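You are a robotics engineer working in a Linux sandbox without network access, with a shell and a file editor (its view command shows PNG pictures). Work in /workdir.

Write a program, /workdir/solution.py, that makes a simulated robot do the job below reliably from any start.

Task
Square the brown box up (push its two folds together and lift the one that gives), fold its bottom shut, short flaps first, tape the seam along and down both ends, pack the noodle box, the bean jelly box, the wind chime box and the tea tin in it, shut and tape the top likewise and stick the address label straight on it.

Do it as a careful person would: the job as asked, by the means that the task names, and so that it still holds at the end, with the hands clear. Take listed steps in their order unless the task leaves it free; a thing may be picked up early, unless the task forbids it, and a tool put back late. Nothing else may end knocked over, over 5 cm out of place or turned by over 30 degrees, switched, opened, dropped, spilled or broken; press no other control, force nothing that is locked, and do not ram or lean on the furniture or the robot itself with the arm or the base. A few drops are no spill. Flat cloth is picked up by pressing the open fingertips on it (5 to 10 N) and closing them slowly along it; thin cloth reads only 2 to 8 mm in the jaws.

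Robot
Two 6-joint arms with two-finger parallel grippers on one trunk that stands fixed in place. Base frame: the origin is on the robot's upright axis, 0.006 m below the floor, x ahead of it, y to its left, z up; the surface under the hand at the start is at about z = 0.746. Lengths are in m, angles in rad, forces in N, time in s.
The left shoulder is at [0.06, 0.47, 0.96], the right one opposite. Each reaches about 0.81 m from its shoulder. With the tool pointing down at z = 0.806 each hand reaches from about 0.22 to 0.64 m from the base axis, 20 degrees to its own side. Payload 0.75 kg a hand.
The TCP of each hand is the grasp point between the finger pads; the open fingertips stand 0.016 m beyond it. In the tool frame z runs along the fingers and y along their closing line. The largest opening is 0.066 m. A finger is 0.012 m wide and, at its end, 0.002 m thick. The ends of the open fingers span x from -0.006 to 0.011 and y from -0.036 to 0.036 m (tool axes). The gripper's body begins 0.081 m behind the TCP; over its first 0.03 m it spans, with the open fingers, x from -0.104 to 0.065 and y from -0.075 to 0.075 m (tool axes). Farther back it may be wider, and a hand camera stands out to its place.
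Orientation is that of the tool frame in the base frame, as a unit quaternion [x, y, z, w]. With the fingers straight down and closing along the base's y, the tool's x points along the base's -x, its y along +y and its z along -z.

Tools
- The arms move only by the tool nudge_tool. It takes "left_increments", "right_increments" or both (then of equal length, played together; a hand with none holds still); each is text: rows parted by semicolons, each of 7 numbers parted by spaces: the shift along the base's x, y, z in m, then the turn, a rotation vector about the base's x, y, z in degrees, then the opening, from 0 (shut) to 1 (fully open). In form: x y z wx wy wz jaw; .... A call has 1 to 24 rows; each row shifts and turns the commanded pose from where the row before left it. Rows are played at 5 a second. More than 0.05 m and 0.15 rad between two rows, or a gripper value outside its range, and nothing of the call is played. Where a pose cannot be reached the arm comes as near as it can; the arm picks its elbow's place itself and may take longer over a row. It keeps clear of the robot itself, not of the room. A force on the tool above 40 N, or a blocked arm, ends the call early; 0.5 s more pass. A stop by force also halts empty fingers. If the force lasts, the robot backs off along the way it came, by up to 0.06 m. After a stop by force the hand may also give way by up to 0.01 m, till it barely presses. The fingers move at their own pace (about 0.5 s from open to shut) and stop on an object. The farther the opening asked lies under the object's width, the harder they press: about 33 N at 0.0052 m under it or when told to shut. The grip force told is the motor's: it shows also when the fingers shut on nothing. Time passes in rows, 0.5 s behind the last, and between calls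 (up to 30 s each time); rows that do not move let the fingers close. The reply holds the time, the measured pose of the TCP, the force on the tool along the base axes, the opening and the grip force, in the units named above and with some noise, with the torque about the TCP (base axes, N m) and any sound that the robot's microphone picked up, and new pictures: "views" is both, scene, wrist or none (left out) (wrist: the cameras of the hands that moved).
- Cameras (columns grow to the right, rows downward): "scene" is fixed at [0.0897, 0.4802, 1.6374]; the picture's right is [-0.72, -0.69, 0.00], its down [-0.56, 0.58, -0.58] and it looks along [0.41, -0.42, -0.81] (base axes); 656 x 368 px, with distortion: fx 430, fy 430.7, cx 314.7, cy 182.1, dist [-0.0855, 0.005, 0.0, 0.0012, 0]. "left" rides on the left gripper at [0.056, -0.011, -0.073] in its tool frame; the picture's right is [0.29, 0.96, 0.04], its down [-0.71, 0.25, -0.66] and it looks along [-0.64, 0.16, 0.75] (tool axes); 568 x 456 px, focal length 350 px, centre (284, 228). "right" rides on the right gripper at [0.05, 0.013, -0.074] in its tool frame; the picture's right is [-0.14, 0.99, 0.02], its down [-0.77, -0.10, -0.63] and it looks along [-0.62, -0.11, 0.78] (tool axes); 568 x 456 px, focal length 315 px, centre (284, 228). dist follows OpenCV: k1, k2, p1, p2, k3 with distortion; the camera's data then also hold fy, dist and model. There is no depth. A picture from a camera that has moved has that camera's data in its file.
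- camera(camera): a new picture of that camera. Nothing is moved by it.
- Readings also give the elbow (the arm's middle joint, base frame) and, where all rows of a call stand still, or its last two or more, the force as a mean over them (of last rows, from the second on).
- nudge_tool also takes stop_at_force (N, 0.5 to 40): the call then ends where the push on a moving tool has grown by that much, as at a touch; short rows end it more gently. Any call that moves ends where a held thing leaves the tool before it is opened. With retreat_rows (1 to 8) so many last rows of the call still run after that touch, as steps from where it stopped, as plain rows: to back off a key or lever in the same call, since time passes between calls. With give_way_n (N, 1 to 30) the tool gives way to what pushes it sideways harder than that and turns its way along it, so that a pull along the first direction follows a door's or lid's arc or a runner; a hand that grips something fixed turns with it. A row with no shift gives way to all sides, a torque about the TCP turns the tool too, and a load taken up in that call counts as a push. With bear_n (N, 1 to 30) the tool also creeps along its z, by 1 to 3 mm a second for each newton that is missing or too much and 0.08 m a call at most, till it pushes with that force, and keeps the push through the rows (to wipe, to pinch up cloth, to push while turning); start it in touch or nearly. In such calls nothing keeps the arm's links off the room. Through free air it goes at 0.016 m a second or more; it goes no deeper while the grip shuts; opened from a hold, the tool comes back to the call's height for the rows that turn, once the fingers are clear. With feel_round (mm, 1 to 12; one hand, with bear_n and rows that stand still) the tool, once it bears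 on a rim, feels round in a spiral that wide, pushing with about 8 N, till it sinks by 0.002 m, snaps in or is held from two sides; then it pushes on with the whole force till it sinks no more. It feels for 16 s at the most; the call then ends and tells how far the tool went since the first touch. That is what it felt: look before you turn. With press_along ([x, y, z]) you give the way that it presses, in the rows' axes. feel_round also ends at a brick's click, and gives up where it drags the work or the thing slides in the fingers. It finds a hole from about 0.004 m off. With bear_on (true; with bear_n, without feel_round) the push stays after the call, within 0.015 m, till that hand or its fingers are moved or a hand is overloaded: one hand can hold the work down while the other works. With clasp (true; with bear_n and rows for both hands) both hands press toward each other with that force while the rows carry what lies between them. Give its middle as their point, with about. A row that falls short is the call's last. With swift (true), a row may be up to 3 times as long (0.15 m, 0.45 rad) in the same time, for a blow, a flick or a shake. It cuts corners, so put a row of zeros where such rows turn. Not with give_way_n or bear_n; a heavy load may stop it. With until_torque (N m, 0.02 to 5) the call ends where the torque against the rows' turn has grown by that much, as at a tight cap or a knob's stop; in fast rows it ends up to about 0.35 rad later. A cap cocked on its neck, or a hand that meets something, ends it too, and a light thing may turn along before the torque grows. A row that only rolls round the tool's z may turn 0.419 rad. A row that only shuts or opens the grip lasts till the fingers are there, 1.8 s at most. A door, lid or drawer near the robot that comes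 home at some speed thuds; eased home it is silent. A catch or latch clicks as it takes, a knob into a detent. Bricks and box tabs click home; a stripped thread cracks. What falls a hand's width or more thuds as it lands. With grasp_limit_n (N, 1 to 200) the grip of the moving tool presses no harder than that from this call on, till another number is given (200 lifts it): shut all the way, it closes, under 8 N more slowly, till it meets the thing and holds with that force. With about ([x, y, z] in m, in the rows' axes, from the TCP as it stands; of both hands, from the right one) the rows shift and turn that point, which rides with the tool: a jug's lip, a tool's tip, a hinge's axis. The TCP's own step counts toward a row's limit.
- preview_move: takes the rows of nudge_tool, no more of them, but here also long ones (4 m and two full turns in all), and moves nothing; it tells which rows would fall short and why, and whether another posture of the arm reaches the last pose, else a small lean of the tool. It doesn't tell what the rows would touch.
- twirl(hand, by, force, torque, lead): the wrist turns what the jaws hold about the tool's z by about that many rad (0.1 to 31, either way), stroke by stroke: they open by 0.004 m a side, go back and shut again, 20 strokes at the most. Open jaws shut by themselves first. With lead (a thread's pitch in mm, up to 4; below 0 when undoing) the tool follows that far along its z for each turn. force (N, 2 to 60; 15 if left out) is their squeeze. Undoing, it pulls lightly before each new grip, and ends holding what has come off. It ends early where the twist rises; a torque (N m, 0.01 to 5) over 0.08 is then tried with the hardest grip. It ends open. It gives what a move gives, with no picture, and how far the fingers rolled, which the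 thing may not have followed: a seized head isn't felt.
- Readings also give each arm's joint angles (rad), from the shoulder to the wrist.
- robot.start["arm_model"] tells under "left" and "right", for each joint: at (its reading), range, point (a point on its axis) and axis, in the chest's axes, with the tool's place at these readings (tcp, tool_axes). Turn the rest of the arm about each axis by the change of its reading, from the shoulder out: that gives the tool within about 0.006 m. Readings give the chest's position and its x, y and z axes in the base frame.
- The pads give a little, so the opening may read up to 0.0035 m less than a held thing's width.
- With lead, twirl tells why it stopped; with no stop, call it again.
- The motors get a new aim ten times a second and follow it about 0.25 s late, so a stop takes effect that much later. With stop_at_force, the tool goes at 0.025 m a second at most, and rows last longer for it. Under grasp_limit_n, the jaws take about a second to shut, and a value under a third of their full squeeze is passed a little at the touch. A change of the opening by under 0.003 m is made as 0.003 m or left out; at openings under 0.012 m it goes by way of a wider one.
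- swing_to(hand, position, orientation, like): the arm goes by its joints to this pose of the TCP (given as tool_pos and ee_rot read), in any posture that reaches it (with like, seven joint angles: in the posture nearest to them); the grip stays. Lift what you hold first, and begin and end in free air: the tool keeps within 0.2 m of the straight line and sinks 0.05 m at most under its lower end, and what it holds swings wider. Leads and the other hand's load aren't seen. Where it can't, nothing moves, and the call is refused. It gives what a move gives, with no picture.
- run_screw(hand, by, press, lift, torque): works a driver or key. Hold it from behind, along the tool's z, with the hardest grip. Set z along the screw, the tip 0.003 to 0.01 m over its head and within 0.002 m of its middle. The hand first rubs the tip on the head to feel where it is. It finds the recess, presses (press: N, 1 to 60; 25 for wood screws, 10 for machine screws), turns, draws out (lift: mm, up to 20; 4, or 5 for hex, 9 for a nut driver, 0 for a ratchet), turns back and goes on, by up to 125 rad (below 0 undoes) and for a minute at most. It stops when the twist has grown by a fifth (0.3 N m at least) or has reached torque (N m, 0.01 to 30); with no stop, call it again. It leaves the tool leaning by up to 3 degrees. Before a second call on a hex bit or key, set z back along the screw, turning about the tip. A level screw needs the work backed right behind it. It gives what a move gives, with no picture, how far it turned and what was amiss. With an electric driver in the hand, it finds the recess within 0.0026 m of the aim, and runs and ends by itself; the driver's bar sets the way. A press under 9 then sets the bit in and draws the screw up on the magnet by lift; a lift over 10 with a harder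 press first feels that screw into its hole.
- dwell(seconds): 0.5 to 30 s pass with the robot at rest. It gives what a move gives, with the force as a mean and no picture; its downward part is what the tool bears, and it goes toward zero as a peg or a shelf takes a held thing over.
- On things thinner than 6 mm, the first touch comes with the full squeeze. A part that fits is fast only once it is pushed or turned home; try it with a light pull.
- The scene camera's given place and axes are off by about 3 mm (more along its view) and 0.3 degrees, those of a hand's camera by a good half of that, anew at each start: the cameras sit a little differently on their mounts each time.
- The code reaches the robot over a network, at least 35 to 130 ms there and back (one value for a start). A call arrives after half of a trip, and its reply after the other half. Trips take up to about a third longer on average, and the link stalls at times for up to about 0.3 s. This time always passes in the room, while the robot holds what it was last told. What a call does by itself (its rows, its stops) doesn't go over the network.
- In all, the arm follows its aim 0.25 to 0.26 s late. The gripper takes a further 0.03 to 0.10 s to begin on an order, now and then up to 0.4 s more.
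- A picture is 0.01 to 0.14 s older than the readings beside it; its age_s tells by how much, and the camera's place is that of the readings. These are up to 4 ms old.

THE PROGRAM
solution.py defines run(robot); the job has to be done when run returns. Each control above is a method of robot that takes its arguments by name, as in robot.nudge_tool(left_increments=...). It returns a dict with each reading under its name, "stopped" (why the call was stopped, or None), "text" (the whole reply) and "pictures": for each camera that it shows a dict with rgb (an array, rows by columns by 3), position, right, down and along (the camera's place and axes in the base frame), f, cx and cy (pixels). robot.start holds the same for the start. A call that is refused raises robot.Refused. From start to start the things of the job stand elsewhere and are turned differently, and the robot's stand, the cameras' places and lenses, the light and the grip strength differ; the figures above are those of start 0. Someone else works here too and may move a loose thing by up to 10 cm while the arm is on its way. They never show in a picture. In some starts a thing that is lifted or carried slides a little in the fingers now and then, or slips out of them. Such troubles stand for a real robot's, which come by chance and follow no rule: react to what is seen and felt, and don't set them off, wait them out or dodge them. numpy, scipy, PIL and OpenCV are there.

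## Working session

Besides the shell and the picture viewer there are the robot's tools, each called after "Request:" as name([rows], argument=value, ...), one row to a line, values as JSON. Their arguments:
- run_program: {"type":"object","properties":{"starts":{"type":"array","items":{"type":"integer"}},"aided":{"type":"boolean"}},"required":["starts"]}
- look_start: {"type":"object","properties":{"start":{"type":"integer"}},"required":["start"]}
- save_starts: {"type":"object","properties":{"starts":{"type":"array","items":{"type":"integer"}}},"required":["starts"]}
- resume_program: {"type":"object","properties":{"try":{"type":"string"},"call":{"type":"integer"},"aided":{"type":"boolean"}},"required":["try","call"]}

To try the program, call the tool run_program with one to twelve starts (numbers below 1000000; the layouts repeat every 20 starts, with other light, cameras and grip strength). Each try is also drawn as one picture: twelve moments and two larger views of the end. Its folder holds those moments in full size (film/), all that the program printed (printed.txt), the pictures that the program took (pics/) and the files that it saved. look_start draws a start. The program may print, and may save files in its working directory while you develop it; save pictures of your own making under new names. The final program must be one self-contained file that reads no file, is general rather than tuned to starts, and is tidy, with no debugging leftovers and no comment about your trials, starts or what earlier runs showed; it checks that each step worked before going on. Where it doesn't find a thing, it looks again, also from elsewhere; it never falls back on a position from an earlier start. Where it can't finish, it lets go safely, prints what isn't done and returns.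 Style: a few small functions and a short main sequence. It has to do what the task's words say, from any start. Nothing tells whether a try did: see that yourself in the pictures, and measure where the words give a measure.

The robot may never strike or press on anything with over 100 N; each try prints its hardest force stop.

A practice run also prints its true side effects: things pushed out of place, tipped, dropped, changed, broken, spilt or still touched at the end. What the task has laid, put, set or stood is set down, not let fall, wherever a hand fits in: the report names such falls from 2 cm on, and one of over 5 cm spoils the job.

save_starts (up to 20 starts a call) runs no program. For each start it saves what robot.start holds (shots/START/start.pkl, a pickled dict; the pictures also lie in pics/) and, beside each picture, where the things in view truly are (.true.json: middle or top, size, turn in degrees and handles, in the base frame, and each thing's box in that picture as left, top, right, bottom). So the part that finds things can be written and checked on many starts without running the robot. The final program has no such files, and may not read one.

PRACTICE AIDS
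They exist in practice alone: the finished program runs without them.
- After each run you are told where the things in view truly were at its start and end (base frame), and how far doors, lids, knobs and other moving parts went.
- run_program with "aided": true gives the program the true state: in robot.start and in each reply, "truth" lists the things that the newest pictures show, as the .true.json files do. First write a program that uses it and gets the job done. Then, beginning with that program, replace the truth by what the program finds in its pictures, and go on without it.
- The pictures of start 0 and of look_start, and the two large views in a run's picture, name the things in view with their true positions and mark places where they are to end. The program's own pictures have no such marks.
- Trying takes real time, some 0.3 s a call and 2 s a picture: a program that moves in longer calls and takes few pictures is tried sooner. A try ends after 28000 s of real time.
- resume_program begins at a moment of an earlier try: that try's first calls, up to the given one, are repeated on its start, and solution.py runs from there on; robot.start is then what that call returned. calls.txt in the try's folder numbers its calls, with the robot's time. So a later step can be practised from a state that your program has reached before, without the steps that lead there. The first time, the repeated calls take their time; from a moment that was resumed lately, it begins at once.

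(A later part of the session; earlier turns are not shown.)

```bash
cd /workdir && cat src/g_box.py
```

```text
# ---------------------------------------------------------------- squaring, turning and folding the box

ASTRIDE = 0.046  # the opening of a hand that holds both long flaps down
KEPT = 0.55  # the share of a bend that a crease keeps


def left_fold(bench):
    """The frame on the table under the left fold of the lying box, with x toward the right fold."""
    x, y, _ = apply(bench.box.wall(3), (0, -HALF[0], 0))
    return level(x, y, bench.table[2, 3], yaw_of(bench.box.T))


def to_right_fold(corner):
    return 2 * vec(HALF[0] + HALF[1] * cos(corner), 0, HALF[1] * sin(corner))


def tube(ground, corner):
    """The box as it lies with its left fold on that frame."""
    x, y, _ = apply(ground, to_right_fold(corner) / 2)
    return lying_carton(x, y, ground[2, 3], yaw_of(ground), corner)


def find_tube(bench, ground, corner):
    bench.box = tube(ground, corner)
    return bench.find_box(corner=15).corner


def squaring_place(bench):
    """Make room for bending the box square, and tell where its left fold is to lie for that."""
    places = [level(bench.work_spot[0], y, bench.table[2, 3], ACROSS) for y in np.linspace(0.1, 0, 11)]
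    place = max(places, key=lambda T: clearance(span(T, (-0.16, -0.06, 0), (0.36, 0.06, 0.03)).skin, bench.loose(TIN), 0.01))
    make_room(bench, np.vstack([block.skin for block in tube(place, 28).blocks()]))
    return place


def push_folds(bench, aim_up):
    """Push the right fold toward the left one, behind which the left hand stands, and lift it.

    The box gives only to a push right on the creases, so the hands first feel for the table. aim_up shifts the right hand's push.
    """
    def on_fold(arm, rise, force, out=0, up=0, *, opening, along, first_lean, back):
        leans, ups = ((first_lean, first_lean, 14, 30, 15), (aim_up, 0.006, *[0.012] * 3)) if arm is bench.right else \
            ((18, 18, 25, 35, 45), (-0.002, -0.002, 0, 0.008, 0.011))
        lean, higher = (np.interp(rise, (0, 4, 17, 35, 80), values) for values in (leans, ups))
        across = to_right_fold(flat + rise)
        point = across * (arm is bench.right) + (arm.sign * (out - 0.001), along, felt[arm] + higher + up)
        tool = tip_at(slid(rise) @ shift(point) @ turn(X, 0 if opening else back), (0, 0, 0),
                      (-arm.sign * sin(lean), 0, -cos(lean)), -arm.sign * Y)
        return arm.pressing(tool @ shift(0.005, 0, 0), -force * arm.sign * slid(rise)[:3, :3] @ unit(across))

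    def slid(rise):
        """The box is slid to its place as it opens."""
        return blend(ground, place, ramp(rise, 24, 80 - flat))

    def beside(up):
        return Each((0, 0, 0, up), (0, 0, 0.019, up - 0.008))

    def length():
        return apart(bench.left.at @ TIP, bench.right.at @ TIP)[0]

    place, felt = squaring_place(bench), dict.fromkeys(bench.arms, 0)
    ground, flat = left_fold(bench) @ shift(-0.009, 0, 0), max(bench.box.corner, 2)
    approach = [beside(ABOVE), beside(0.036)]
    squeeze = [Each((0, 0), (0, 0, 0.019)), Each((0, 0), (0, 1)), (0, 6), (4, 9), *[(4, 22)] * 5, (17, 11)]
    lift = [(rise, max(11 - rise / 8, 3)) for rise in np.linspace(24, 80 - flat, 9)]
    leave = [(80 - flat, 0, out, up) for out, up in ((0.02, 0.005), (0.04, 0.04), (0.04, ABOVE))]
    advance = prepare(bench, dict.fromkeys(bench.arms, on_fold), approach + squeeze + lift + leave, opening=[0.04, 0],
                      along=(0, -0.015, 0.015), first_lean=(8, 0), back=(0, 15, 30, 45))
    advance(approach)
    felt.update({arm: feel_table(bench, arm) - ground[2, 3] for arm in bench.arms})
    advance(squeeze[:3], 0.03)
    first_length = length()
    advance(squeeze[3:], 0.03)
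    print("gives", first_length - length())
    if not 0.0065 < first_length - length() < 0.025:
        advance([(17, 0, 0.02, 0.02), (17, 0, 0.02, ABOVE)], 0.04)
        return find_tube(bench, ground, flat)
    advance(lift, 0.05)
    bench.wait(8)
    advance(leave, 0.04)
    return find_tube(bench, slid(80), 40)


def overbend(bench):
    """Take the right fold between the fingertips and bring it well past square, since the card springs back."""
    def as_stop(arm, corner, out, force, away, opening, back):
        lean = min(corner, 102)
        slope, up = (np.interp(lean, (50, 85, 102), values) for values in ((58, 46, 27), (0.008, 0.016, 0.042)))
        wall = ground @ shift(0, 0, CARD) @ turn(Y, -lean)
        point = pose(apply(wall, (up, 0, CARD + 0.001)), ground[:3, :3]) @ turn(X, back)
        tool = tip_at(point, (-away, 0, 0), (cos(slope), 0, -sin(slope)), -Z) @ shift(0, 0, -out)
        return arm.pressing(raised(tool, away), -wall[:3, 2] * 4 * force * ramp(corner, first, 85))

    def on_fold(arm, corner, out, force, away, opening, back):
        slope = np.interp(corner, (40, 90, 170), (52, 45, 85))
        upper_tip = to_right_fold(corner) + (-np.interp(corner, (45, 85), (0.04, inset)), 0, 2 * CARD)
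        tool = tip_at(ground, upper_tip, (-cos(slope), 0, -sin(slope)), Z) @ shift(0, -width(corner, away) / 2, -out)
        push = -vec(np.interp(corner, (30, 80, 110, 125), (1, 6, 6, 2)), 0, np.interp(corner, (50, 85, 112, 128), (0, 6, 14, 9)))
        return arm.pressing(tool, ground[:3, :3] @ push * force)

    def width(corner, away):
        """Once the left hand is away, only the upper finger bears on the box."""
        return 0.06 if away > 0.1 else 2 * (inset * sin(max(corner, 90) / 2) + CARD * cos(max(corner, 90) / 2))

    ground, first, inset = left_fold(bench), bench.box.corner, 0.026
    approach = [(first, 0.06, 0, 0.1), (first, 0.02, 0, 0), (first, 0, 0, 0)]
    bend = [(corner, 0, 1, 0) for corner in np.linspace(first, 102, 7)[1:]] + [(114, 0, 1, 0.1)]
    press = [(corner, 0, 1, 0.15) for corner in (114, 122, 128, 134)]
    unbend = [(corner, 0, 0.2, 0.15) for corner in np.linspace(134, 87, 5)] + [(90, 0.05, 0, 0.15)]
    advance = prepare(bench, {bench.left: as_stop, bench.right: on_fold}, approach + bend + press + unbend, opening=[0], back=(0, 12, 24))
    bench.grip([bench.right], width(first, 0) + 0.012)
    advance(approach, 0.05)
    for stage in bend:
        bench.right.opening = width(*stage[::3])
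        with suppress(Missed):  # the fold may leave the fingertips
            advance([stage], 0.06)
    bench.grip([bench.right], width(*press[0][::3]))
    advance(press, 0.06)
    bench.wait(14)
    advance(unbend, 0.06)
    return find_tube(bench, ground, 85)


def square_up(bench):
    if bench.box.corner < 20 and not any(push_folds(bench, aim_up) > 20 for aim_up in (-0.001, 0.001, -0.002, 0.002, 0, 0.003)):
        raise Trouble("the box does not open")
    if bench.box.corner < 83 and not any(overbend(bench) > 83 for _ in range(3)):
        raise Trouble("the box does not come square")


def on_work_spot(bench, yaw):
    return bench.box.at(level(*bench.work_spot, 0, yaw)).resting(bench.table[2, 3])


def under_way(bench, last, lift):
    """The box on its way to being like the given one."""
    box = bench.box
    return [Carton(blend(box.T, last.T, t), box.corner, box.upper + t * (last.upper - box.upper),
                   box.lower).resting(bench.table[2, 3] + lift) for t in np.linspace(0, 1, 8)]


def roll_box(bench, last):
    """Lift the box by its ends and roll its near side up. The fingertips hold only while they stand square to the card."""
    def on_end(arm, carton, gap, up, opening, slant):
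        point = arm.sign * (END + 0.001 + gap) * X + upward * (0, 0.035, 0.036 - 0.028 * sin(slant))
        back = upward * (0, sin(slant), cos(slant))
        tool = tip_at(carton.T, point, -arm.sign * X - 0.09 * back, np.cross(arm.sign * X, back))
        return raised(tool, up) if gap else arm.pressing(tool, -9 * arm.sign * carton.T[:3, 0])

    first = bench.box
    if first.T[2, :3] @ last.T[2, :3] > 0.9:
        return
    upward = np.round(first.T[2, :3] + last.T[2, :3])
    stages = [(first, 0.03, 0.07), (first, 0.018, 0), *[(first, 0, 0)] * 3, *((box, 0, 0) for box in under_way(bench, last, 0.024)),
              (last, 0, 0), (last, 0, 0), (last, 0.012, 0), (last, 0.025, 0.09)]
    advance = prepare(bench, dict.fromkeys(bench.arms, on_end), stages, opening=[0.056], slant=(0, 25, 50, 75))
    bench.box = last
    advance(stages)
    bench.find_box(corner=3, flaps=3)


def take_by_flaps(bench, flaps, last, lift, **ranges):
    """Pinch a flap with each hand named, and bring the box and these flaps to where they are in the given box."""
    def on_edge(arm, box, out, opening, lean, along, spin):
        point = (CARD / 2, along, FLAP - 0.022 + out)
        return tip_at(box.hinge(flaps[arm]), point, (0, -arm.sign * sin(lean), -cos(lean)), spin * X)

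    first = bench.box
    rested = Carton(last.T, last.corner, first.upper + KEPT * (last.upper - first.upper), last.lower)
    carry = [(box, 0) for box in under_way(bench, last, lift) + [last]]
    advance = prepare(bench, dict.fromkeys(flaps, on_edge), [(first, 0.045)] + carry + [(rested, 0.045)], opening=[0.04],
                      spin=(1, -1), **ranges)
    bench.box = rested
    advance([(first, 0)], 0.04)
    bench.grip(flaps, 0)
    advance(carry, 0.06)
    bench.wait(6)
    advance([(rested, 0)], 0.06)
    bench.grip(flaps, 0.03)
    advance([(rested, 0.045)], 0.05)
    bench.find_box(corner=2, flaps=6)


def slide_box(bench, last):
    """Move the shut box on the table, with the open fingers astride two opposite corners."""
    def on_corner(arm, box, gap, up, opening, lean, back):
        corner = box.T @ level(arm.sign * END, -arm.sign * SIDE, TOP - 0.026 + up, 45 + 90 * arm.sign)
        return tip_at(corner @ shift(0.027 - gap, 0, 0) @ turn(X, -arm.sign * back), (0, 0, 0), (sin(lean), 0, -cos(lean)), Y)

    first = bench.box
    stages = [(first, 0.02, 0.07), (first, 0.014, 0), *((box, 0, 0) for box in under_way(bench, last, 0)), (last, 0.014, 0), (last, 0.02, 0.07)]
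    prepare(bench, dict.fromkeys(bench.arms, on_corner), stages, opening=[OPEN], lean=(25, 35), back=(0, 12, 24))(stages)
    bench.box = last
    bench.find_box()


def stand_up(bench):
    roll_box(bench, on_work_spot(bench, ACROSS))


def turn_aslant(bench):
    take_by_flaps(bench, {bench.right: 3}, on_work_spot(bench, ASLANT), 0, lean=(40, 50, 30, 60), along=(0, 0.03, -0.03))


def turn_across(bench):
    slide_box(bench, on_work_spot(bench, ACROSS + 5))


def lay_on_side(bench):
    """Roll the box onto its side. From here on its open end counts as the upper one."""
    x, y = bench.work_spot
    roll_box(bench, bench.box.at(level(max(x + 0.04, 0.47), y, 0, ACROSS) @ turn(X, -90)).resting(bench.table[2, 3]))
    bench.box = Carton(bench.box.T @ turn(X, 180), 180 - bench.box.corner, lower=bench.box.upper)


def set_upright(bench):
    """Roll the box onto its shut end by its short flaps, and bend these outward."""
    upright = on_work_spot(bench, ACROSS)
    upright.upper[SHORT] = -66
    take_by_flaps(bench, {bench.left: 2, bench.right: 0}, upright, 0.015, lean=(40, 35, 30, 25), along=[0])


def flap_point(angle, face, depth, off):
    """Where the fingertips are when they push a flap in to that angle, in the frame of the rim under it.

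    They lie so deep behind the flap's edge: along the flap, or along their own face where that leans farther in.
    """
    lean = max(angle, face)
    return (FLAP * vec(-sin(angle), 0, cos(angle)) - depth * vec(-sin(lean), 0, cos(lean))
            + (CARD + off) * vec(cos(lean), 0, sin(lean)))


def on_flap(arm, tool, wall, angle, force):
    """The aim for a hand that is to hold a flap at that angle against its spring."""
    return arm.pressing(tool, -force * wall[:3, :3] @ vec(cos(angle), 0, sin(angle)))


def by_the_edge(wall, arm, angle, off, opening):
    """The pose of a hand that presses a flap in, at first with the fingers' underside on its edge."""
    lean, depth = (np.interp(angle, (0, 30, 60, 85, 108, 135, 160), values)
                   for values in ((110, 102, 90, 72, 48, 26, 18), (-0.022, -0.02, -0.018, -0.012, 0.022, 0.033, 0.038)))
    tool = tip_at(wall, flap_point(angle, (166.5 - lean) * (depth < 0), depth, off + 0.004), (-sin(lean), 0, -cos(lean)), -Y)
    return on_flap(arm, tool, wall, max(angle, 56), 0 if off else 6)


def from_behind(wall, arm, angle, off, deeper=0.0, *, opening):
    """The pose of a hand that stands behind a flap, pushes it in with both fingers and meanwhile slides aside."""
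    lean = np.interp(angle, (-40, 0, 53, 130, 160), (20, 38, 35, 25, 18))
    point = flap_point(angle, 20 - lean, np.interp(angle, (90, 150), (0.024, 0.036)) + deeper, off + 0.002)
    tool = tip_at(wall, point + 0.055 * ramp(angle, 30, 66) * Y, (-sin(lean), 0, -cos(lean)), -Y)
    return on_flap(arm, tool, wall, angle, 0 if off else 4)


def from_beside(wall, arm, angle, off, deeper=0.0, *, opening, lean=33, more_lean=0, spin=1, roll=32, last_roll=0, narrower=0.0,
                along=(0.012, 0.012)):
    """The pose of a hand that leans along a flap, has it between the fingers and draws it in with the hinder one."""
    roll = np.interp(angle, (-40, 0, 55, 90), (last_roll, roll, roll, last_roll))
    lean += more_lean * ramp(angle, 70, 90)
    finger = wall @ shift(flap_point(angle, -roll, 0.023 + deeper, off + 0.002) + np.interp(angle, (40, 80), along) * Y) @ turn(Y, roll)
    tool = tip_at(finger, ((narrower - opening) / 2, 0, 0), (0, -sin(lean), -cos(lean)), spin * np.sign(lean) * X)
    return on_flap(arm, tool, wall, angle, 0 if off else 6)


def sweep(first, last, off=0.0):
    return [(angle, off) for angle in np.linspace(first, last, int(abs(last - first) / 12) + 2)]


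def by_turns(last):
    """Stages for folding two upright flaps against each other.

    Pushed at the same time, only the weaker one would fold, and the light box slide away. So at first each hand
    in turn waits near its crease, where its flap does not give.
    """
    folding = [(-8, 0.004, -0.005), (8, 0, -0.005), (26, 0, -0.005), (44, 0, -0.005), (16, 0.004, -0.005)]
    upright = [(0, 0.004, 0.018), *[(6, 0, 0.018)] * 3, (0, 0.004, 0.018)]
    leaning = [(16, 0.006, 0.036), *[(30, 0, 0.036)] * 3, (16, 0.006, 0.036)]
    return [*map(Each, upright + folding, folding + leaning), (16, 0.003)] + sweep(24, last)


def fold_short_flaps(bench):
    """Bend the short flaps of the empty box so far in that they stay level.

    They are pressed from above, which holds the box on the table. Pushed from the ends, it would shear.
    """
    for last in (148, 153, 158):
        hands = {arm: partial(by_the_edge, bench.box.rim(k)) for arm, k in zip(bench.arms, (2, 0))}
        first = max(bench.box.upper[SHORT].min() - 10, 0)
        advance = prepare(bench, hands, [(first, 0.03)] + sweep(first, last), opening=[OPEN])
        advance([(first, 0.004)] + sweep(first, last), 0.05)
        bench.wait(9)
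        advance(sweep(last, 90, 0.001) + [(90, 0.06)])
        bench.box.upper[SHORT] = 90
        if bench.find_box(corner=3, flaps=8).upper[SHORT].min() > 75:
            return
    raise Trouble("the short flaps do not stay down")


def on_long_flaps(bench):
    return {bench.left: partial(from_beside, bench.box.rim(1), more_lean=12),
            bench.right: partial(from_behind, bench.box.rim(3))}


def fold_long_flaps(bench):
    """Fold both long flaps together, and leave the left hand astride the seam."""
    hands = on_long_flaps(bench)
    advance = prepare(bench, hands, [(0, 0.012)] + by_turns(90), opening=[ASTRIDE])
    advance(by_turns(90))
    hold_seam(bench)


def hold_seam(bench):
    """Let the left hand, which has come to stand astride the seam, take over both long flaps."""
    hold_down(bench, on_long_flaps(bench)[bench.left](bench.left, 90, 1e-6, opening=ASTRIDE))
    bench.box.corner, bench.box.upper[:] = 91, 90
    bench.go(bench.right, raised(bench.right.aim @ shift(0, 0, -0.04), 0.02))
    bench.find_box(corner=2, flaps=3)


def hold_down(bench, T):
    """Bear on the shut flaps with the left hand, which should meet them at T."""
    arm = bench.left
    bench.go(arm, arm.pressing(T, -13 * Z), speed=0.04)
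    arm.busy = True
    print("hold", (inv(bench.box.T) @ arm.at @ TIP - inv(bench.box.T) @ T @ TIP)[:3, 3])
    if abs((arm.at @ TIP - T @ TIP)[2, 3]) > 0.009:
        raise Trouble("the flaps do not lie level")


def spread_flaps(bench):
    """Bend the long flaps outward, to make room for the hands."""
    hands = {arm: partial(from_beside, bench.box.rim(k) @ level(CARD, 0, 0, 180), along=(0, 0)) for arm, k in zip(bench.arms, LONG)}
    first = Each(*((min(-angle, 0), 0.012) for angle in bench.box.upper[LONG]))
    advance = prepare(bench, hands, [first] + by_turns(90), opening=[ASTRIDE], lean=(-25, -15, -35), roll=(0, -10, 10))
    advance(by_turns(90))
    bench.wait(8)
    advance(sweep(90, 35, 0.001))
    bench.box.upper[LONG] = -90 * KEPT
    if bench.find_box(flaps=8).upper.max() > -20:
        raise Trouble("the flaps do not stay open")


def places_in_box(bench, thing):
    """The flat boxes go one on the other at the near side, and the small things beside them.

    A thing comes down on one edge, a little tilted, which gives the hand more room or more reach.
    """
    def move(hold, half_turn):
        return (bench.box.T @ level(x, y, floor + thing.size[1] / 2 * sin(abs(tilt)), yaw) @ turn(X, -tilt)
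                @ turn(Z, half_turn) @ shift(thing.kind.hold(thing.size)))

    side, noodles, pile = bench.nearest_arm(thing.T).sign, bench.things[NOODLES], level(0.004, -0.025, 0, 0)
    if bench.box.holds(noodles):
        pile = inv(bench.box.T) @ noodles.T
    beside, on_pile = (pile[1, 3] + noodles.size[1] / 2 + HALF[1]) / 2, (*pile[:2, 3], wrap(yaw_of(pile), 180))
    x, y, yaw, tilt = {NOODLES: (*on_pile, 12), JELLY: (*on_pile, 8), CHIME: (side * 0.033, beside, 90, 3 - 3 * side),
                       TIN: (side * 0.052, beside, 90, 3 - 3 * side)}[thing.kind]
    floor = -HINGE[0] + noodles.size[2] * (thing.kind is JELLY)
    return [partial(move, half_turn=half_turn) for half_turn in (0, 180)]


def lay_out_goods(bench):
    """While the box is still flat, move the goods that could hardly be got at once it stands open."""
    flat = bench.box
    for kind in GOODS:
        bench.box = opened_box(bench)
        _, plan = way_to_move(bench, bench.things[kind], places_in_box(bench, bench.things[kind]))
        bench.box = flat
        if plan.cost > 1.3 or on_spot(bench, bench.things[kind]) > 0:
            again(bench, set_aside, kind)


def pack(bench, kind):
    for last in (False, True):
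        thing = bench.find(kind)
        arm, plan = way_to_move(bench, thing, places_in_box(bench, thing))
        if plan.cost < 1.6 or last:
            break
        set_aside(bench, kind)
    transfer(bench, kind, arm, plan)
    view = bench.look(arm, bench.things[kind].T[:3, 3], 0, 62, 0.33)
    bench.things[kind], share = bench.refine(bench.things[kind], [view], 0.001)
    if not bench.find_box(flaps=3).holds(bench.things[kind]) or share < 0.25:
        found, share = bench.locate(kind, bench.scan())
        if share > 0.5 and not bench.box.holds(found):
            bench.things[kind] = found
            raise Missed(f"the {kind.name} is not in the box")


def span_short_flaps(bench):
    """Fold the short flaps of the full box, and leave the left hand spanning the gap between them."""
    box, left, right = bench.box, bench.left, bench.right
    hands = {left: partial(from_beside, box.rim(2), lean=-20, spin=-1, last_roll=18, along=(-0.012, -0.045)),
             right: partial(from_beside, box.rim(0), lean=-30, roll=10, last_roll=5, narrower=OPEN - 0.04, along=(0.012, -0.008))}
    first = box.upper[SHORT].mean()
    advance = prepare(bench, hands, [(first, 0.02)] + sweep(first - 8, 99), opening=[OPEN])
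    bench.grip([right], 0.04)
    advance(sweep(first - 8, 99))
    bench.wait(5)
    spanning = shift(0.041 * box.T[:3, 0]) @ hands[left](left, 99, 1e-6, opening=OPEN)
    bench.go(left, left.pressing(spanning, -3 * Z), left.pressing(raised(spanning, -0.012), -9 * Z), speed=0.04)
    left.busy, box.upper[SHORT] = True, 90
    bench.go(right, raised(right.aim @ shift(0, 0, -0.05), 0.03), speed=0.06)


def shut_top(bench):
    """Fold the short flaps, then one long flap after the other; one hand always holds the box down."""
    box, left, right = bench.box, bench.left, bench.right
    if box.upper[LONG].max() < 10:
        span_short_flaps(bench)
    for arm, k in ((right, 3), (left, 1)):
        stages = sweep(box.upper[k] - 8, 90)
        prepare(bench, {arm: on_long_flaps(bench)[arm]}, [(box.upper[k], 0.015)] + stages, opening=[ASTRIDE])(stages)
        box.upper[k] = 90
        if arm is right:
            bench.go(right, right.pressing(right.aim, -9 * Z), speed=0.04)
        if arm is right and left.busy:
            bench.go(left, raised(left.aim, 0.04), raised(left.aim, 0.05) @ shift(0, 0, -0.05), speed=0.06)
    hold_seam(bench)
```

```bash
cd /workdir && cat src/h_tape.py src/i_label.py src/j_main.py
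```

```text
# ---------------------------------------------------------------- taping

DOWN_ENDS = 0.049  # how far the roller goes down each end
CANT = 0.035  # of the roller on the ends, which keeps the gun's side plate off the card


def way_to_lift(bench, gun):
    """The way down to the gun's handle and up again. Held flat, the gun would sag in the fingers, so its nose trails on the table."""
    def way_of(opening, spin, pitch):
        way = []
        for tilt in (0, 12, 24, 36, 48):
            move = nose @ turn(np.cross(Z, outward), tilt) @ inv(nose)
            lowest = min(block.corners[:, 2].min() for block in gun.moved(move).blocks())
            T = raised(move @ grasp(hold_on(gun, spin), pitch), gun.T[2, 3] - lowest)
            way.append(shift(-outward * max(norm(apply(T, -HAND * Z) - arm.shoulder) - 0.45, 0) * ramp(tilt, 0, 30)) @ T)
        return [raised(way[0], ABOVE)] + way + [raised(way[-1], 0.05)]

    arm, nose = bench.right, pose((gun.T @ ROLLER.T)[:3, 3])
    outward = unit((hold_on(gun, 0)[:3, 3] - arm.shoulder) * (1, 1, 0))
    return arm.choose(way_of, bench.loose(GUN), opening=[0.04], spin=GUN.spins, pitch=[0])


def held_out(q, bend):
    """A posture in which the hand points level and the gun cannot sag, with the wrist rolled as in q."""
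    return vec(0.3, -0.1, 1.6, -1.4, bend, q[5])


def check_gun(bench, from_left=False):
    """See how the gun sits in the fingers, since it may have slid or sagged in them."""
    def held(values):
        return gun.moved(TIP @ slight(values) @ inv(grasp(hold_on(gun, 180), 0) @ TIP))

    def blocks_of(values):
        return [block.moved(arm.at @ held(values).T) for block in (ROLL, HANDLE, ROLLER)]

    arm, gun, views = bench.right, bench.things[GUN], [bench.snap(bench.right)]
    hidden = [views[0].cover([span(arm.at @ TIP, (-0.007, -0.02, -0.024), (0.015, 0.02, 0.021)).corners]) > 0]
    if from_left:
        views.append(bench.snap(bench.left))
        hidden.append(views[1].hidden(bench.carton(), cargo=False))
    result = max((fit(views, blocks_of, vec(0.003, 0, 0, 0, sag, 0), vec(0.008, 0.001, 0.002, 0.01, 0.1, 0.03), GUN.colour, hidden,
                      (40, 20, 10, 5, 3)) for sag in (0, -0.2, -0.45)), key=lambda result: result.share)
    if result.share < 0.3:
        raise Missed("the tape gun does not sit well in the fingers")
    arm.carry(held(result.values * (1, 0, 1, 0, 1, 0)))


def take_gun(bench):
    arm, plan = bench.right, way_to_lift(bench, bench.find(GUN))
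    take(bench, arm, GUN, plan)
    bench.gun_place = bench.gun_place or bench.things[GUN]
    bench.go(arm, *plan.way[2:], speed=0.06)
    for bend in (1.6, -0.6):
        bench.travel(arm, held_out(arm.goal, bend), [])
    check_gun(bench)


def put_gun(bench):
    arm, plan = bench.right, way_to_lift(bench, bench.gun_place)
    q = arm.follow(plan.way, plan.q)[-1]
    bench.reach(arm, plan._replace(q=held_out(q, -0.6), cost=0))
    for posture in (held_out(q, 1.6), q):
        bench.travel(arm, posture, [])
    bench.go(arm, *(raised(T, 0.008) for T in plan.way[:0:-1]), plan.way[1], speed=0.06)
    release(bench, arm, plan.way[1], plan.opening)
    bench.gun_place = None
    bench.go(arm, plan.way[0])


def hold_beside_seam(bench):
    """Move the left hand from astride the seam to the edge of the box, where the gun can pass it."""
    def way_of(opening, bearing, lean):
        T = tip_at(box.T @ level(-0.01, 0.066, TOP + 0.002, bearing), (0, 0, 0), (-sin(lean), 0, -cos(lean)), -Y)
        return [raised(T, 0.025), T]

    arm, box = bench.left, bench.box
    lane = span(box.T, (-0.4, -0.2, 0), (0.2, 0.045, 0.4))
    plan = arm.choose(way_of, [lane], opening=[0], bearing=(135, 125, 145, 115), lean=(42, 50, 58))
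    bench.go(arm, raised(arm.at, 0.025), speed=0.06)
    arm.opening = plan.opening
    bench.travel(arm, plan.q, bench.carton())
    hold_down(bench, plan.way[1])


def twist_under(torque, squeeze):
    """How far the gun's handle turns between the fingers, which it pries apart."""
    twists = np.arange(20)
    return np.interp(torque, squeeze * (0.025 + 0.022 * sin(twists)) / cos(twists) ** 2, twists)


def run_tape(bench):
    """Roll the tape up the far end, along the seam and down the near end, and part it there."""
    def on_box(x, z, side, lean, force, gap=0.0):
        """The tool pose, the push and the roller's place in the tool frame. The side is 0 on the far end and 90 on top."""
        outward = vec(cos(side), 0, sin(side))
        middle = vec(x, 0, TOP + z) + (ROLLER.size[0] / 2 + gap) * outward
        roller = box.T @ pointing(middle, -Y - CANT * cos(side) * X, X) @ turn(Z, lean)
        twist = max(twist_under(0.172 * force, arm.squeeze), 5) if force and side == 0 else 0
        T = roller @ inv(arm.held.T @ ROLLER.T) @ TIP @ turn(Z, twist) @ inv(TIP)
        return T, -force * box.T[:3, :3] @ outward, (inv(T) @ roller)[:3, 3]

    def roll(stages):
        """Go through the stages, and lead on where the tape's drag keeps the roller from the last one."""
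        (T, _, point), (before, _, start) = on_box(*stages[-1]), on_box(*stages[-2])
        ahead, lead = unit(apply(T, point) - apply(before, start)), 0.0
        for _ in range(3):
            bench.go(arm, *(shift(lead * ahead) @ arm.pressing(*on_box(*stage)) for stage in stages), speed=0.03)
            lag = (apply(T, point) - apply(arm.at, point)) @ ahead
            if lag < (0.012 if ahead[2] < -0.9 else 0.005):
                return
            lead, stages = min(lead + lag, 0.02), stages[-1:]
        if lag > 0.02:
            raise Trouble("the tape gun is stuck")

    def up(lean):
        return [[(END, 0.05, 0, lean, 0, 0.03), (END, -DOWN_ENDS, 0, lean, 0, 0.02), (END, -DOWN_ENDS, 0, lean, 0, 0.008)],
                [(END, z, 0, lean, 4.5) for z in [-DOWN_ENDS] * 3 + [-0.027, -0.005]],
                [(END, 0, 0, lean, 0), (END, 0.022, 0, lean, 0)]]

    def onto(inset):
        return [(END - inset + 0.007, 0, 90, 2, 0, 0.008), (END - inset, 0, 90, 2, 0, 0.005), (END - inset, 0, 90, 2, 9)]

    def lands(inset):
        """Whether the roller comes down on the top, and not beyond its edge."""
        roll(onto(inset)[:2])
        bench.go(arm, arm.pressing(*on_box(*onto(inset)[2])), speed=0.03)
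        height = (inv(box.T) @ arm.at @ arm.held.T @ ROLLER.T)[2, 3] - TOP
        print("landed", height)
        if height < 0.003:
            roll(up(2)[-1])
        return height >= 0.003

    arm, box = bench.right, bench.box
    along = [[(0.03, 0, 90, 3, 11), (-0.03, 0, 90, 12, 11), (-0.075, 0, 90, 24, 10), (0.006 - END, 0, 90, 36, 8)],
             [(0.002 - END, 0, 90, 45, 1), (-END, 0, 135, 52, 0, 0.005), (-END, -0.019, 180, 57, 0, 0.006)],
             [(-END, -0.019, 180, 57, 6), (-END, 0.002 - DOWN_ENDS, 180, 52, 6)],
             [(-END, -DOWN_ENDS, 180, 50, 0), (-END, -0.04, 180, 42, 0, 0.02), (-END, 0.07, 180, 30, 0, 0.05)]]
    plan = arm.choose(lambda opening, lean: [arm.pressing(*on_box(*stage)) for stage in sum(up(lean) + [onto(0.01)] + along, [])],
                      bench.room(), opening=[0], lean=(-3, -10, -20))
    bench.reach(arm, plan)
    check_gun(bench, from_left=True)
    for stages in up(plan.choice["lean"]):
        roll(stages)
    check_gun(bench, from_left=True)
    if not any(map(lands, (0.012, 0.02, 0.03))):
        raise Trouble("the tape gun does not get onto the box")
    roll([(0.085, 0, 90, 1, 10), (0.075, 0, 90, 0, 11)])
    hold_beside_seam(bench)
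    for stages in along:
        roll(stages)


def is_taped(bench):
    """Whether tape is seen all along the seam and well down both ends."""
    def share(views, points):
        grid = apply(box.T, [points + y * Y for y in (-0.045, -0.008, 0.008, 0.045)])
        colours = np.log([sample(np.where(view.hidden()[..., None], np.nan, cv2.blur(view.rgb, (3, 3))), view.project(grid)) + 9
                          for view in views])
        contrast = np.linalg.norm(colours[:, [1, 2]].mean(1) - colours[:, [0, 3]].mean(1), axis=2)
        print(np.fmax.reduce(contrast).round(2))
        return np.mean(np.fmax.reduce(contrast) > 0.09)

    box, shares, views = bench.find_box(), [], []
    for arm, side in zip(bench.arms, (-20, 85)):
        end = vec(arm.sign * END, 0, TOP)
        views.append(bench.look(arm, apply(box.T, end * 0.6), side, 40, 0.32))
        shares.append(share(views[-1:], np.linspace(end - 0.014 * Z, end - 0.04 * Z, 8)))
    return min(*shares, share(views, np.linspace((-0.105, 0, TOP), (0.105, 0, TOP), 22))) > 0.93


def tape_seam(bench):
    again(bench, take_gun)
    run_tape(bench)
    bench.go(bench.left, raised(bench.left.at, 0.04))
    bench.left.busy = False
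    put_gun(bench)
    if not is_taped(bench):
        raise Trouble("the tape does not lie all along the seam")


# ---------------------------------------------------------------- the label

LABEL_PLACE = level(0, -0.039, TOP, -90)  # on the near flap, along the seam, as the leaflet shows


def on_label(sheet, y, z, pitch, spin):
    """The left hand at the near end of a label, with one finger over it and one under it."""
    return tip_at(sheet, (0, y, z), (0, cos(pitch), -sin(pitch)), spin * Z)


def way_to_label(bench):
    def way_of(opening, pitch, spin):
        sheet = bench.things[LABEL].T @ SHEET.T
        return [on_label(sheet, y, z, pitch, spin) for y, z in ((-0.08, 0.075), (-0.075, 0.01), (-0.043, -0.002), (-0.06, 0.02), (-0.1, 0.11))]

    return bench.left.choose(way_of, bench.room() + bench.carton() + bench.loose(LABEL), opening=[0.033], pitch=(25, 32, 40), spin=(1, -1))


def take_label(bench):
    bench.find(LABEL)
    arm, plan = bench.left, way_to_label(bench)
    bench.reach(arm, plan)
    bench.go(arm, plan.way[1])
    bench.settle(arm)
    bench.go(arm, plan.way[2], speed=0.04)
    bench.grip([arm], 0)
    bench.go(arm, *plan.way[3:], speed=0.05)
    return plan.choice["spin"]


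def label_error(bench, place, slope):
    """How the label lies against its place, with its far end on the box and its near end raised by about that slope."""
    def sheet(values):
        far_end = shift(SHEET.size * Y / 2)
        return [SHEET._replace(T=place @ level(*values[:2], 0.01 * sin(slope), values[2]) @ far_end @ turn(X, -values[3]) @ inv(far_end))]

    for side in (15, -15):
        view = bench.look(bench.right, place[:3, 3], side, 60, 0.3)
        result = fit([view], sheet, vec(0, 0, 0, slope), vec(0.012, 0.012, 10, 0.1 + slope / 10), LABEL.colour, [view.hidden()],
                     (40, 20, 10, 5, 3))
        if result.share > 0.35:
            return level(*result.values[:2], 0, result.values[2])
    raise Missed("the label is not seen over the box")


def offer_label(bench, place):
    """Bring the label's far end down on its place. The result gives the hand's pose at a point along the label."""
    def hand(y, z):
        return on_label(aim, y, z, 30, spin)

    arm, spin, aim = bench.left, take_label(bench), place
    stages = (-0.05, 0.13), (-0.021, 0.07), (-0.023, 0.055), (-0.03, 0.04), (-0.035, 0.025)
    bench.reach(arm, arm.choose(lambda opening: [hand(*stage) for stage in stages], [], opening=[0]))
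    for _ in range(3):
        bench.go(arm, *(hand(*stage) for stage in stages[1:]), speed=0.04)
        error = label_error(bench, place, 18)
        if max(np.abs(vec(*error[:2, 3], yaw_of(error))) / (0.005, 0.012, 2)) < 1:
            return hand
        bench.go(arm, hand(*stages[1]), speed=0.04)
        aim = aim @ inv(error)
    raise Trouble("the label does not come straight")


def stick_label(bench):
    """Hold the label's far end down, draw the fingers off its near end, and press it on all over."""
    def dab(x, y):
        T = tip_at(place, (x, y, 0), (-sin(30), 0, -cos(30)), -Y)
        return [raised(T, 0.012), T, right.pressing(T, -7 * Z)]

    left, right = bench.arms
    if way_to_label(bench).cost > 1:
        slide_box(bench, bench.box.at(shift(0, -0.09, 0) @ bench.box.T))
    place = bench.box.T @ LABEL_PLACE
    hand = again(bench, offer_label, place)
    above, *down = dab(0, 0.04)
    bench.reach(right, right.choose(lambda opening: [raised(above, 0.05), *down], [], opening=[0]))
    bench.go(right, *down, speed=0.04)
    bench.grip([left], 0.013)
    bench.go(left, hand(-0.047, 0.027), hand(-0.072, 0.03), hand(-0.14, 0.09), speed=0.04)
    for y, x in itertools.product(np.linspace(0.044, -0.044, 5), (-0.02, 0.02)):
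        bench.go(right, raised(right.at, 0.01), *dab(x, y), speed=0.05)
    bench.go(right, raised(right.at, 0.05))
    if abs(yaw_of(label_error(bench, bench.find_box().T @ LABEL_PLACE, 0))) > 5:
        raise Trouble("the label is not straight")


# ---------------------------------------------------------------- the job

def seal_bottom(bench):
    fold_long_flaps(bench)
    tape_seam(bench)


def seal_top(bench):
    shut_top(bench)
    tape_seam(bench)


def withdraw(bench):
    """Put back what the hands hold, and take them clear of the work."""
    for arm in bench.arms[::-1]:
        if arm.held and arm.width > 0.01:
            bench.go(arm, raised(arm.aim, 0.04), speed=0.05)
            if arm.held.kind is GUN:
                put_gun(bench)
            else:
                T = bench.things[arm.held.kind].T @ inv(arm.held.T)
                put(bench, arm, [over(arm, T, ABOVE), raised(T, 0.04), T], OPEN)
        let_go(bench, arm)
    for arm in bench.arms:
        with suppress(Trouble):
            bench.park(arm)


def find_box_anew(bench, likely):
    for box in likely:
        with suppress(Trouble):
            bench.box = box
            return bench.find_box(corner=12, flaps=8)
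    raise Trouble("the box is not to be found")


def persist(bench, step):
    """Take a step. Where it does not work, let go, look at the box again and begin the step anew."""
    before = bench.box
    for last in (False, False, True):
        try:
            return step(bench)
        except Trouble:
            withdraw(bench)
            if last:
                raise
            if before:
                find_box_anew(bench, [bench.box, before])
                bench.look_round()


JOB = {
    "finding the things": [Bench.survey],
    "squaring the box up": [lay_out_goods, square_up],
    "folding and taping the bottom": [stand_up, fold_short_flaps, turn_aslant, seal_bottom],
    "turning the box over": [turn_across, lay_on_side, set_upright, turn_aslant, spread_flaps],
    **{"packing the " + kind.name: [partial(pack, kind=kind)] for kind in GOODS},
    "shutting and taping the top": [seal_top],
    "sticking the label on": [stick_label],
}


def run(robot):
    bench, to_do = Bench(robot), list(JOB)
    try:
        while to_do:
            for step in JOB[to_do[0]]:
                persist(bench, step)
            to_do.pop(0)
        withdraw(bench)
    except Trouble as trouble:
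        print(f"Stopped, because {trouble}. Not done: {', '.join(to_do) or 'nothing'}.")
```

```bash
cd /workdir && cat lg.sh st.sh dry.sh; W=200 ./lg.sh 153_start14 | tail -30
```

```text
f () 
{ 
    tr -s ' ' < runs/$1/log.txt | sed 's/\[ /[/g' | awk '/# [0-9]* heard/{sub(/.*heard: /,""); h=h" "$0; next} {print $0 (h?" <"h">":""); h=""}' | grep -v '^ # ' | cut -c1-${W:-170}
}
f $1
#!/bin/bash
# status of each start in a run
cd /workdir; N=${1:-$(ls runs | tail -1 | cut -c1-3)}
for d in $(ls -dv runs/${N}_*); do echo "== $(basename $d) $(grep CKPT $d/log.txt | tail -1 | cut -d' ' -f2,4,5) $(grep -o 'heard.*' $d/log.txt | grep -o '[a-z]*' | grep -v 'heard\|rip' | sort | uniq -c | tr -s ' \n' ' ') !$(grep -c '^  !' $d/log.txt)"
grep -v '^  # \|^  > \[' $d/log.txt | grep -m${M:-2} -B${T:-2} '^RETRY\|^FAIL' | tr -s ' ' | sed 's/a move was cut short: //; s/(the readings are from after the stop)//; s/\[ /[/g' | cut -c1-${W:-230}; grep ^FAIL $d/log.txt | cut -c1-100; done
#!/bin/bash
# all layouts on two processors
cd /workdir; export OMP_NUM_THREADS=1 OPENBLAS_NUM_THREADS=1
python3 dev/dry.py "$@" 0 1 2 3 4 5 6 7 8 9 > tmp/d0.txt 2>&1 & python3 dev/dry.py "$@" 10 11 12 13 14 15 16 17 18 19 > tmp/d1.txt 2>&1; wait; cat tmp/d0.txt tmp/d1.txt | sed 's/ q=\[[^]]*\];//g; s/plan //g; s/open=0.0/o/g; s/ d=0.[0-9]*//g; s/t=[0-9]* cpu=//; s/ | /|/g; s/strain/s/g; s/gap 30@0//g; s/card 30@0//g; s/the \([a-z]*\) hand has no room or no reach//' | cut -c1-${W:-400}
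 box [87] moved [-5. -6.] -0 c=33 [0 0 0 0] err [3. -3. 4.] -0.7 c=33 b[-0 0 0 0] t[-0 0 0 0]
CKPT pushed 153_start14 172 t=323
 ! 181 a move was cut short: stopped in row 3 (right hand): the held thing left the tool; the commanded pose is now the measured one
 box [85] moved [2. 5.] -0 c=90 [0 0 0 0] err [4. -4. 4.] -0.4 c=90 b[-0 0 0 0] t[-0 0 0 0]
CKPT square 153_start14 199 t=383
 box [91] moved [-5. 0.] 1 c=88 [0 2 1 -2] err [3. -4. 3.] -0.2 c=89 b[-0 0 0 0] t[-0 0 0 0]
CKPT stand 153_start14 215 t=423
 box [86] moved [-1. 5.] 0 c=88 [90 1 90 -2] err [3. -5. 3.] -0.1 c=89 b[89 -0 89 0] t[-0 0 0 1]
CKPT short 153_start14 231 t=468
 plan right inf 
RETRY 231 Trouble('the right hand has no room or no reach') turn_aslant:202>take_by_flaps:171>prepare:205>reach:56
 box [87] moved [0. -0.] 0 c=88 [90 1 90 -1] err [3. -5. 3.] -0.1 c=89 b[89 -0 89 0] t[-0 0 0 1]
 locate noodle [6 -4 -1] 0.87 
 locate jelly [6 -3 0] 0.76 
 locate chime [6 -5 0] 0.75 
 locate tea [1 -4 0] 0.73 
 locate tape [2 -5 0] 0.70 
 locate address [5 -5 -1] 0.68 
 plan right inf 
RETRY 273 Trouble('the right hand has no room or no reach') turn_aslant:202>take_by_flaps:171>prepare:205>reach:56
 box [88] moved [-0. 0.] -0 c=88 [90 1 90 -2] err [3. -5. 3.] -0.1 c=89 b[89 -0 89 0] t[-0 0 0 1]
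 locate noodle [6 -4 -1] 0.88 
 locate jelly [6 -3 -1] 0.76 
 locate chime [6 -5 -1] 0.77 
 locate tea [1 -4 0] 0.67 
 locate tape [2 -5 0] 0.71 
 locate address [4 -5 -1] 0.70 
 plan right inf 
RETRY 315 Trouble('the right hand has no room or no reach') turn_aslant:202>take_by_flaps:171>prepare:205>reach:56
FAIL Trouble('the right hand has no room or no reach') persist:42>turn_aslant:202>take_by_flaps:171>prepare:205>reach:56
```

```bash
cd /workdir && cat dev/main_runner.py; wc -l dev/lab.py dev/tr.py dev/dry.py; cat dev/tr.py
```

```text
import sys; sys.path.insert(0,'/workdir/dev')
from tr import *
steps=dict(zip('survey lay square stand short turn bottom swivel side upright turn2 spread noodles jelly chime tin top label'.split(),sum(JOB.values(),[])))
run=runner(steps,'label')
  104 dev/lab.py
  157 dev/tr.py
   53 dev/dry.py
  314 total
"""Wraps the program's functions so that they log against the truth."""
import sys,time; sys.path.insert(0,'/workdir/dev')
import lab; from lab import *
TRUE={'noodle box':('noodle box',90,180),'bean jelly box':('bean jelly box',90,180),'wind chime box':('wind chime box',0,90),'tea tin':('tea tin',0,1e-3),'tape gun':('red tape gun',0,360),'address label':('address label',0,360)}
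def wrapm(owner,name):
    def deco(f):
        old=getattr(owner,name); setattr(owner,name,lambda *a,**k:f(old,*a,**k))
    return deco
def off(b,t):
    n,dy,per=TRUE[t.kind.name]; tr=b.robot.truth.get(n)
    return f"{n.split()[-2]} {np.r_[(t.T[:2,3]-tr['centre'][:2])*1e3,wrap(yaw_of(t.T)-tr['yaw']-dy,per)].round().astype(int)}" if tr else n
def short(c): return ' '.join(f"{k[:4]}={v:.3g}" if np.isscalar(v) else '' for k,v in (c or {}).items())
LAST={}
lab.print=lambda *a,**k: print(*a,**k) if k else log('  >',*[np.round(x,4) if isinstance(x,(float,np.ndarray)) else x for x in a])
@wrapm(lab,'fit')
def _(old,views,blocks_of,guess,doubt,colour,hidden,*a,**k):
    r=old(views,blocks_of,guess,doubt,colour,hidden,*a,**k); LAST.setdefault('fits',[]).append((r,views,blocks_of(r.values),hidden)); return r
def keep(b,tag):
    F=LAST.pop('fits',[])
    if F: r,views,blocks,hidden=max(F,key=lambda f:f[0].share); dump((r,[strip(v) for v in views],blocks,b),'fit_%03d_%s.pkl'%(b.robot.n,tag))
    return [int(f[0].share*100) for f in F]
def strip(v):
    w=View.__new__(View); w.__dict__={k:x for k,x in v.__dict__.items() if k not in('rgb','tint','lightness')}; return w
@wrapm(Bench,'locate')
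def _(old,b,kind,views,near=None):
    LAST.pop('fits',0); t,s=old(b,kind,views,near); log('  locate',off(b,t),'%.2f'%s,'near' if near else '')
    if near or s<.6: keep(b,kind.name.split()[-2])
    return t,s
@wrapm(Bench,'calibrate')
def _(old,b,views):
    r=old(b,views); from data import true_flatbox
    if b.robot.truth: log('  cal',((r.values[:4]-true_flatbox(b.robot.truth))*(1e3,1e3,1e3,1)).round(1),'%.2f'%r.share)
    dump(([strip(v) for v in views],b,b.robot.truth),'scan.pkl'); keep(b,'cal'); return r
@wrapm(Bench,'find_box')
def _(old,b,*a,**k):
    LAST.pop('fits',0); before=b.box
    try: return old(b,*a,**k)
    finally:
        s=f"  box {keep(b,'box')} moved {((b.box.T-before.T)[:2,3]*1e3).round()} {wrap(yaw_of(b.box.T)-yaw_of(before.T)):.0f} c={b.box.corner:.0f} {b.box.upper.round().astype(int)}"
        if b.robot.truth:
            T,c=true_box(b.robot); s+=f" err {((b.box.T-T)[:3,3]*1e3).round()} {wrap(yaw_of(b.box.T)-yaw_of(T),180):.1f} "+flaps_txt(b.robot.truth)
        log(s)
def flaps_txt(T):
    g=lambda n:'%.0f'%T[n]['now'] if n in T else '?'
    return 'c='+g('brown box left wall')+''.join(f" {e[0]}["+' '.join(g(f'brown box {w} {e} flap') for w in('right','back','left','front'))+']' for e in('bottom','top'))
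@wrapm(Motion,'call')
def _(old,m,control,arms=(),**k):
    try: return old(m,control,arms,**k)
    except Trouble as e: log('  !',m.robot.n,str(e)[:150]); raise
PERSIST=True
def logged(step,b):
    try: step(b)
    except Trouble as e: log('RETRY',b.robot.n,repr(e)[:100],'>'.join(f'{x.name}:{x.lineno}' for x in traceback.extract_tb(e.__traceback__) if '/src/' in x.filename)); raise
@wrapm(lab,'tape_seam')
def _(old,b):
    save(b,'shut2' if b.box.lower.min()>45 else 'shut1'); old(b)
@wrapm(lab,'overbend')
def _(old,b,*a):
    save(b,'pushed'); return old(b,*a)
def runner(steps,last=None):
    @guard
    def run(robot):
        if robot.start['clock']<.01:
            spy=Spy(robot); spy.truth={t['name']:t for t in robot.start.get('truth',[])}; b=Bench(spy); todo=list(steps)
        else:
            b,name=load(robot); name=dict(pushed='lay',long='shut1',see='bottom',flip='turn2').get(name,name)
            if name in('shut1','shut2'):
                lab.tape_seam(b); name='bottom' if name=='shut1' else 'top'; save(b,name)
                if name==last: return
            todo=list(steps)[list(steps).index(name)+1:]
        for name in todo:
            persist(b,partial(logged,steps[name])) if PERSIST else steps[name](b)
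            save(b,name)
            if name=='label': withdraw(b)
            if name==last: break
    return run
@wrapm(Bench,'reach')
def _(old,b,arm,plan):
    if plan.cost>float(os.environ.get('MIN',.7)) or VERBOSE and plan.cost and plan.way and len(plan.way)>1: log(f'  plan {arm.name} {plan.cost:.2f}',short(plan.choice),why(b,arm,plan))
    return old(b,arm,plan)
VERBOSE=False
def why(b,arm,plan):
    if plan.q is None or not plan.way or plan.cost<.3: return ''
    Q=list(itertools.accumulate(plan.way[1:], lambda near, T: arm.ik(T, near), initial=plan.q)); k=int(np.argmax([arm.strain(q) for q in Q]))
    G=[clearance(arm.hand_points(T,plan.opening),b.room()+[k for k in b.loose() if min(k.gaps(np.array([apply(W,TIP[:3,3]) for W in plan.way])))>0]) for T in plan.way]
    C=[clearance(apply(T,(lambda p:p[p[:,2]<-.03])(hand_skin(round(plan.opening,3)))),b.carton()) for T in plan.way]
    return f"(card {min(C)*1e3:.0f}@{np.argmin(C)} strain {arm.strain(Q[k]):.2f}@{k}/{len(Q)} d={norm(arm.links(Q[k])[1]-arm.shoulder):.3f} q={Q[k].round(1)}; gap {min(G)*1e3:.0f}@{np.argmin(G)})"
@wrapm(Bench,'refine')
def _(old,b,thing,views,*a):
    if a: LAST.pop('fits',0)
    t,s=old(b,thing,views,*a)
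    if a: log('  close',off(b,t),'z%.0f'%((t.T[2,3]-b.robot.truth.get(TRUE[t.kind.name][0],{}).get('foot_top_z',[0])[0])*1e3),keep(b,'close'),'change',((t.T-thing.T)[:2,3]*1e3).round(1))
    return t,s
@wrapm(lab,'slide_gun')
def _(old,b,points):
    T=b.things[GUN].T; log('  slide gun'); old(b,points); log('  by',(b.things[GUN].T-T)[:2,3])
@wrapm(lab,'set_aside')
def _(old,b,k,*r):
    log('  aside' if r else '  bring',k.name[:9],b.things[k].T[:2,3].round(2)); old(b,k,*r); log('  to',b.things[k].T[:2,3].round(2))
@wrapm(lab,'check_gun')
def _(old,b,**k):
    LAST.pop('fits',0)
    try: old(b,**k)
    finally:
        if 'fits' in LAST:
            r=max((f[0] for f in LAST['fits']),key=lambda r:r.share); log('  hold',keep(b,'hold'),(r.values*([1e3]*3+[57.3]*3)).round(1))
TRACE={}   # every, cams, upto: split slow moves and log after each part
def tipof(a,T=BASE): return (apply(inv(T)@a.at,TIP[:3,3])*1e3).round().astype(int)
@wrapm(Motion,'move')
def _(old,m,ways,speed=.1):
    n=len(next(iter(ways.values())))
    if not TRACE or speed>=.1: return old(m,ways,speed)
    k=TRACE.get('every',1)
    for i in range(0,n,k):
        old(m,{a:w[i:i+k] for a,w in ways.items()},speed); r=m.call('dwell',seconds=.5)
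        T,c=true_box(m.robot,TRACE.get('cams',('scene',)))
        if 'show' in TRACE: log(f'   {min(i+k,n)}/{n} #{m.robot.n}',TRACE['show'](m,T,c,r))
        else: log(f'   {min(i+k,n)}/{n} #{m.robot.n}',flaps_txt(m.robot.truth),T[:3,3].round(3),'%.0f'%yaw_of(T),T[2,:3].round(2),*[f"{a.name[0]}{err(a).round().astype(int)}{np.round(r[a.name+'_contact_force']).astype(int)}" for a in ways])
        TRACE['upto']=TRACE.get('upto',99)-1
        if TRACE['upto']<=0: raise Trouble('trace over')
def show_tape(m,T,c,r):
    T=T@turn(X,180*(T[2,2]<0)); R=m.right; t=m.robot.truth['red tape gun']; H=R.at@inv(grasp(hold_on(Thing(GUN,BASE,GUN.size),180),0)); v=np.subtract(t['centre'],t['handles'][0])@H[:3,:3]
    tw=np.degrees(np.arctan2(v[1],v[0]))-9.5; dr=np.degrees(v[2]/.095); G=pose(t['centre'],H[:3,:3])@turn(Y,-dr)@turn(Z,tw); P=apply(inv(T)@G,ROLLER.T[:3,3]-(0,0,.029))
    M=apply(inv(m.box.T)@R.at@R.held.T,ROLLER.T[:3,3]); sl=apply(inv(H),apply(G,GUN.hold(0)-(0,0,.029))+(m.box.T-T)[:3,3])-GUN.hold(0)
    I=lambda v:np.round(np.multiply(v,1e3)).astype(int)
    return f"rol {I(P-(0,0,TOP))} mod {I(M-P)} slid {I(sl)} tw {tw:.0f} dr {dr:.0f} tilt {t['tilt']} w {R.width*1e3:.1f} sq {R.squeeze:.0f} tq {np.dot(r['right_torque'],R.at[:3,2]):.2f} box {I((T-m.box.T)[:2,3])}"
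class Done(Exception): pass
def until_prepared(f):
    def step(b):
        old=lab.prepare
        def new(*a,**k): old(*a,**k); raise Done
        lab.prepare=new
        try: f(b)
        except Done: pass
        finally: lab.prepare=old
    return step
def show_fold(m,T,c,r):
    I=lambda v:np.round(np.multiply(v,1e3),1); z=m.robot.truth['noodle box']['foot_top_z'][0]; F=apply(T,[s*vec(.115+.08*cos(c),.08*sin(c),0) for s in(-1,1)]); G=turn(Z,-yaw_of(T))[:3,:3]
    return f"c={c:.1f} fold {F[0,:2].round(3)} z {I(F[:,2]-z)} tips-fold "+' '.join(f"{I(G@(apply(a.at,(-.002,0,.016))-f))} e{err(a).round()}" for a,f in zip(m.arms,F))+f" F {[round(r[a.name+'_contact_force'][1]) for a in m.arms]} tilt {T[2,2]:.2f}"
Motion.heard=[]; Bench.gun_place=None; Arm.busy=False; Arm.held=None
@wrapm(lab,'label_error')
def _(old,b,place,slope):
    LAST.pop('fits',0); E=BASE
    try: E=old(b,place,slope); return E
    finally:
        s=f"  label {keep(b,'label')} {(E[:2,3]*1e3).round()} {yaw_of(E):.1f}"
        if b.robot.truth:
            T,c=true_box(b.robot); T=T@turn(X,180*(T[2,2]<0)); t=b.robot.truth['address label']
            s+=f" true {(apply(inv(T@LABEL_PLACE),t['centre'])*1e3).round()} {wrap(t['yaw']-yaw_of(T@LABEL_PLACE)):.1f} tilt {t['tilt']} {t['foot_top_z']}"
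        log(s)
def after_prepare(nth=1,**opts):
    old=lab.prepare; n=[0]
    def new(*a,**k):
        TRACE.clear(); r=old(*a,**k); n[0]+=1
        if n[0]>=nth: TRACE.update(opts)
        return r
    lab.prepare=new
```

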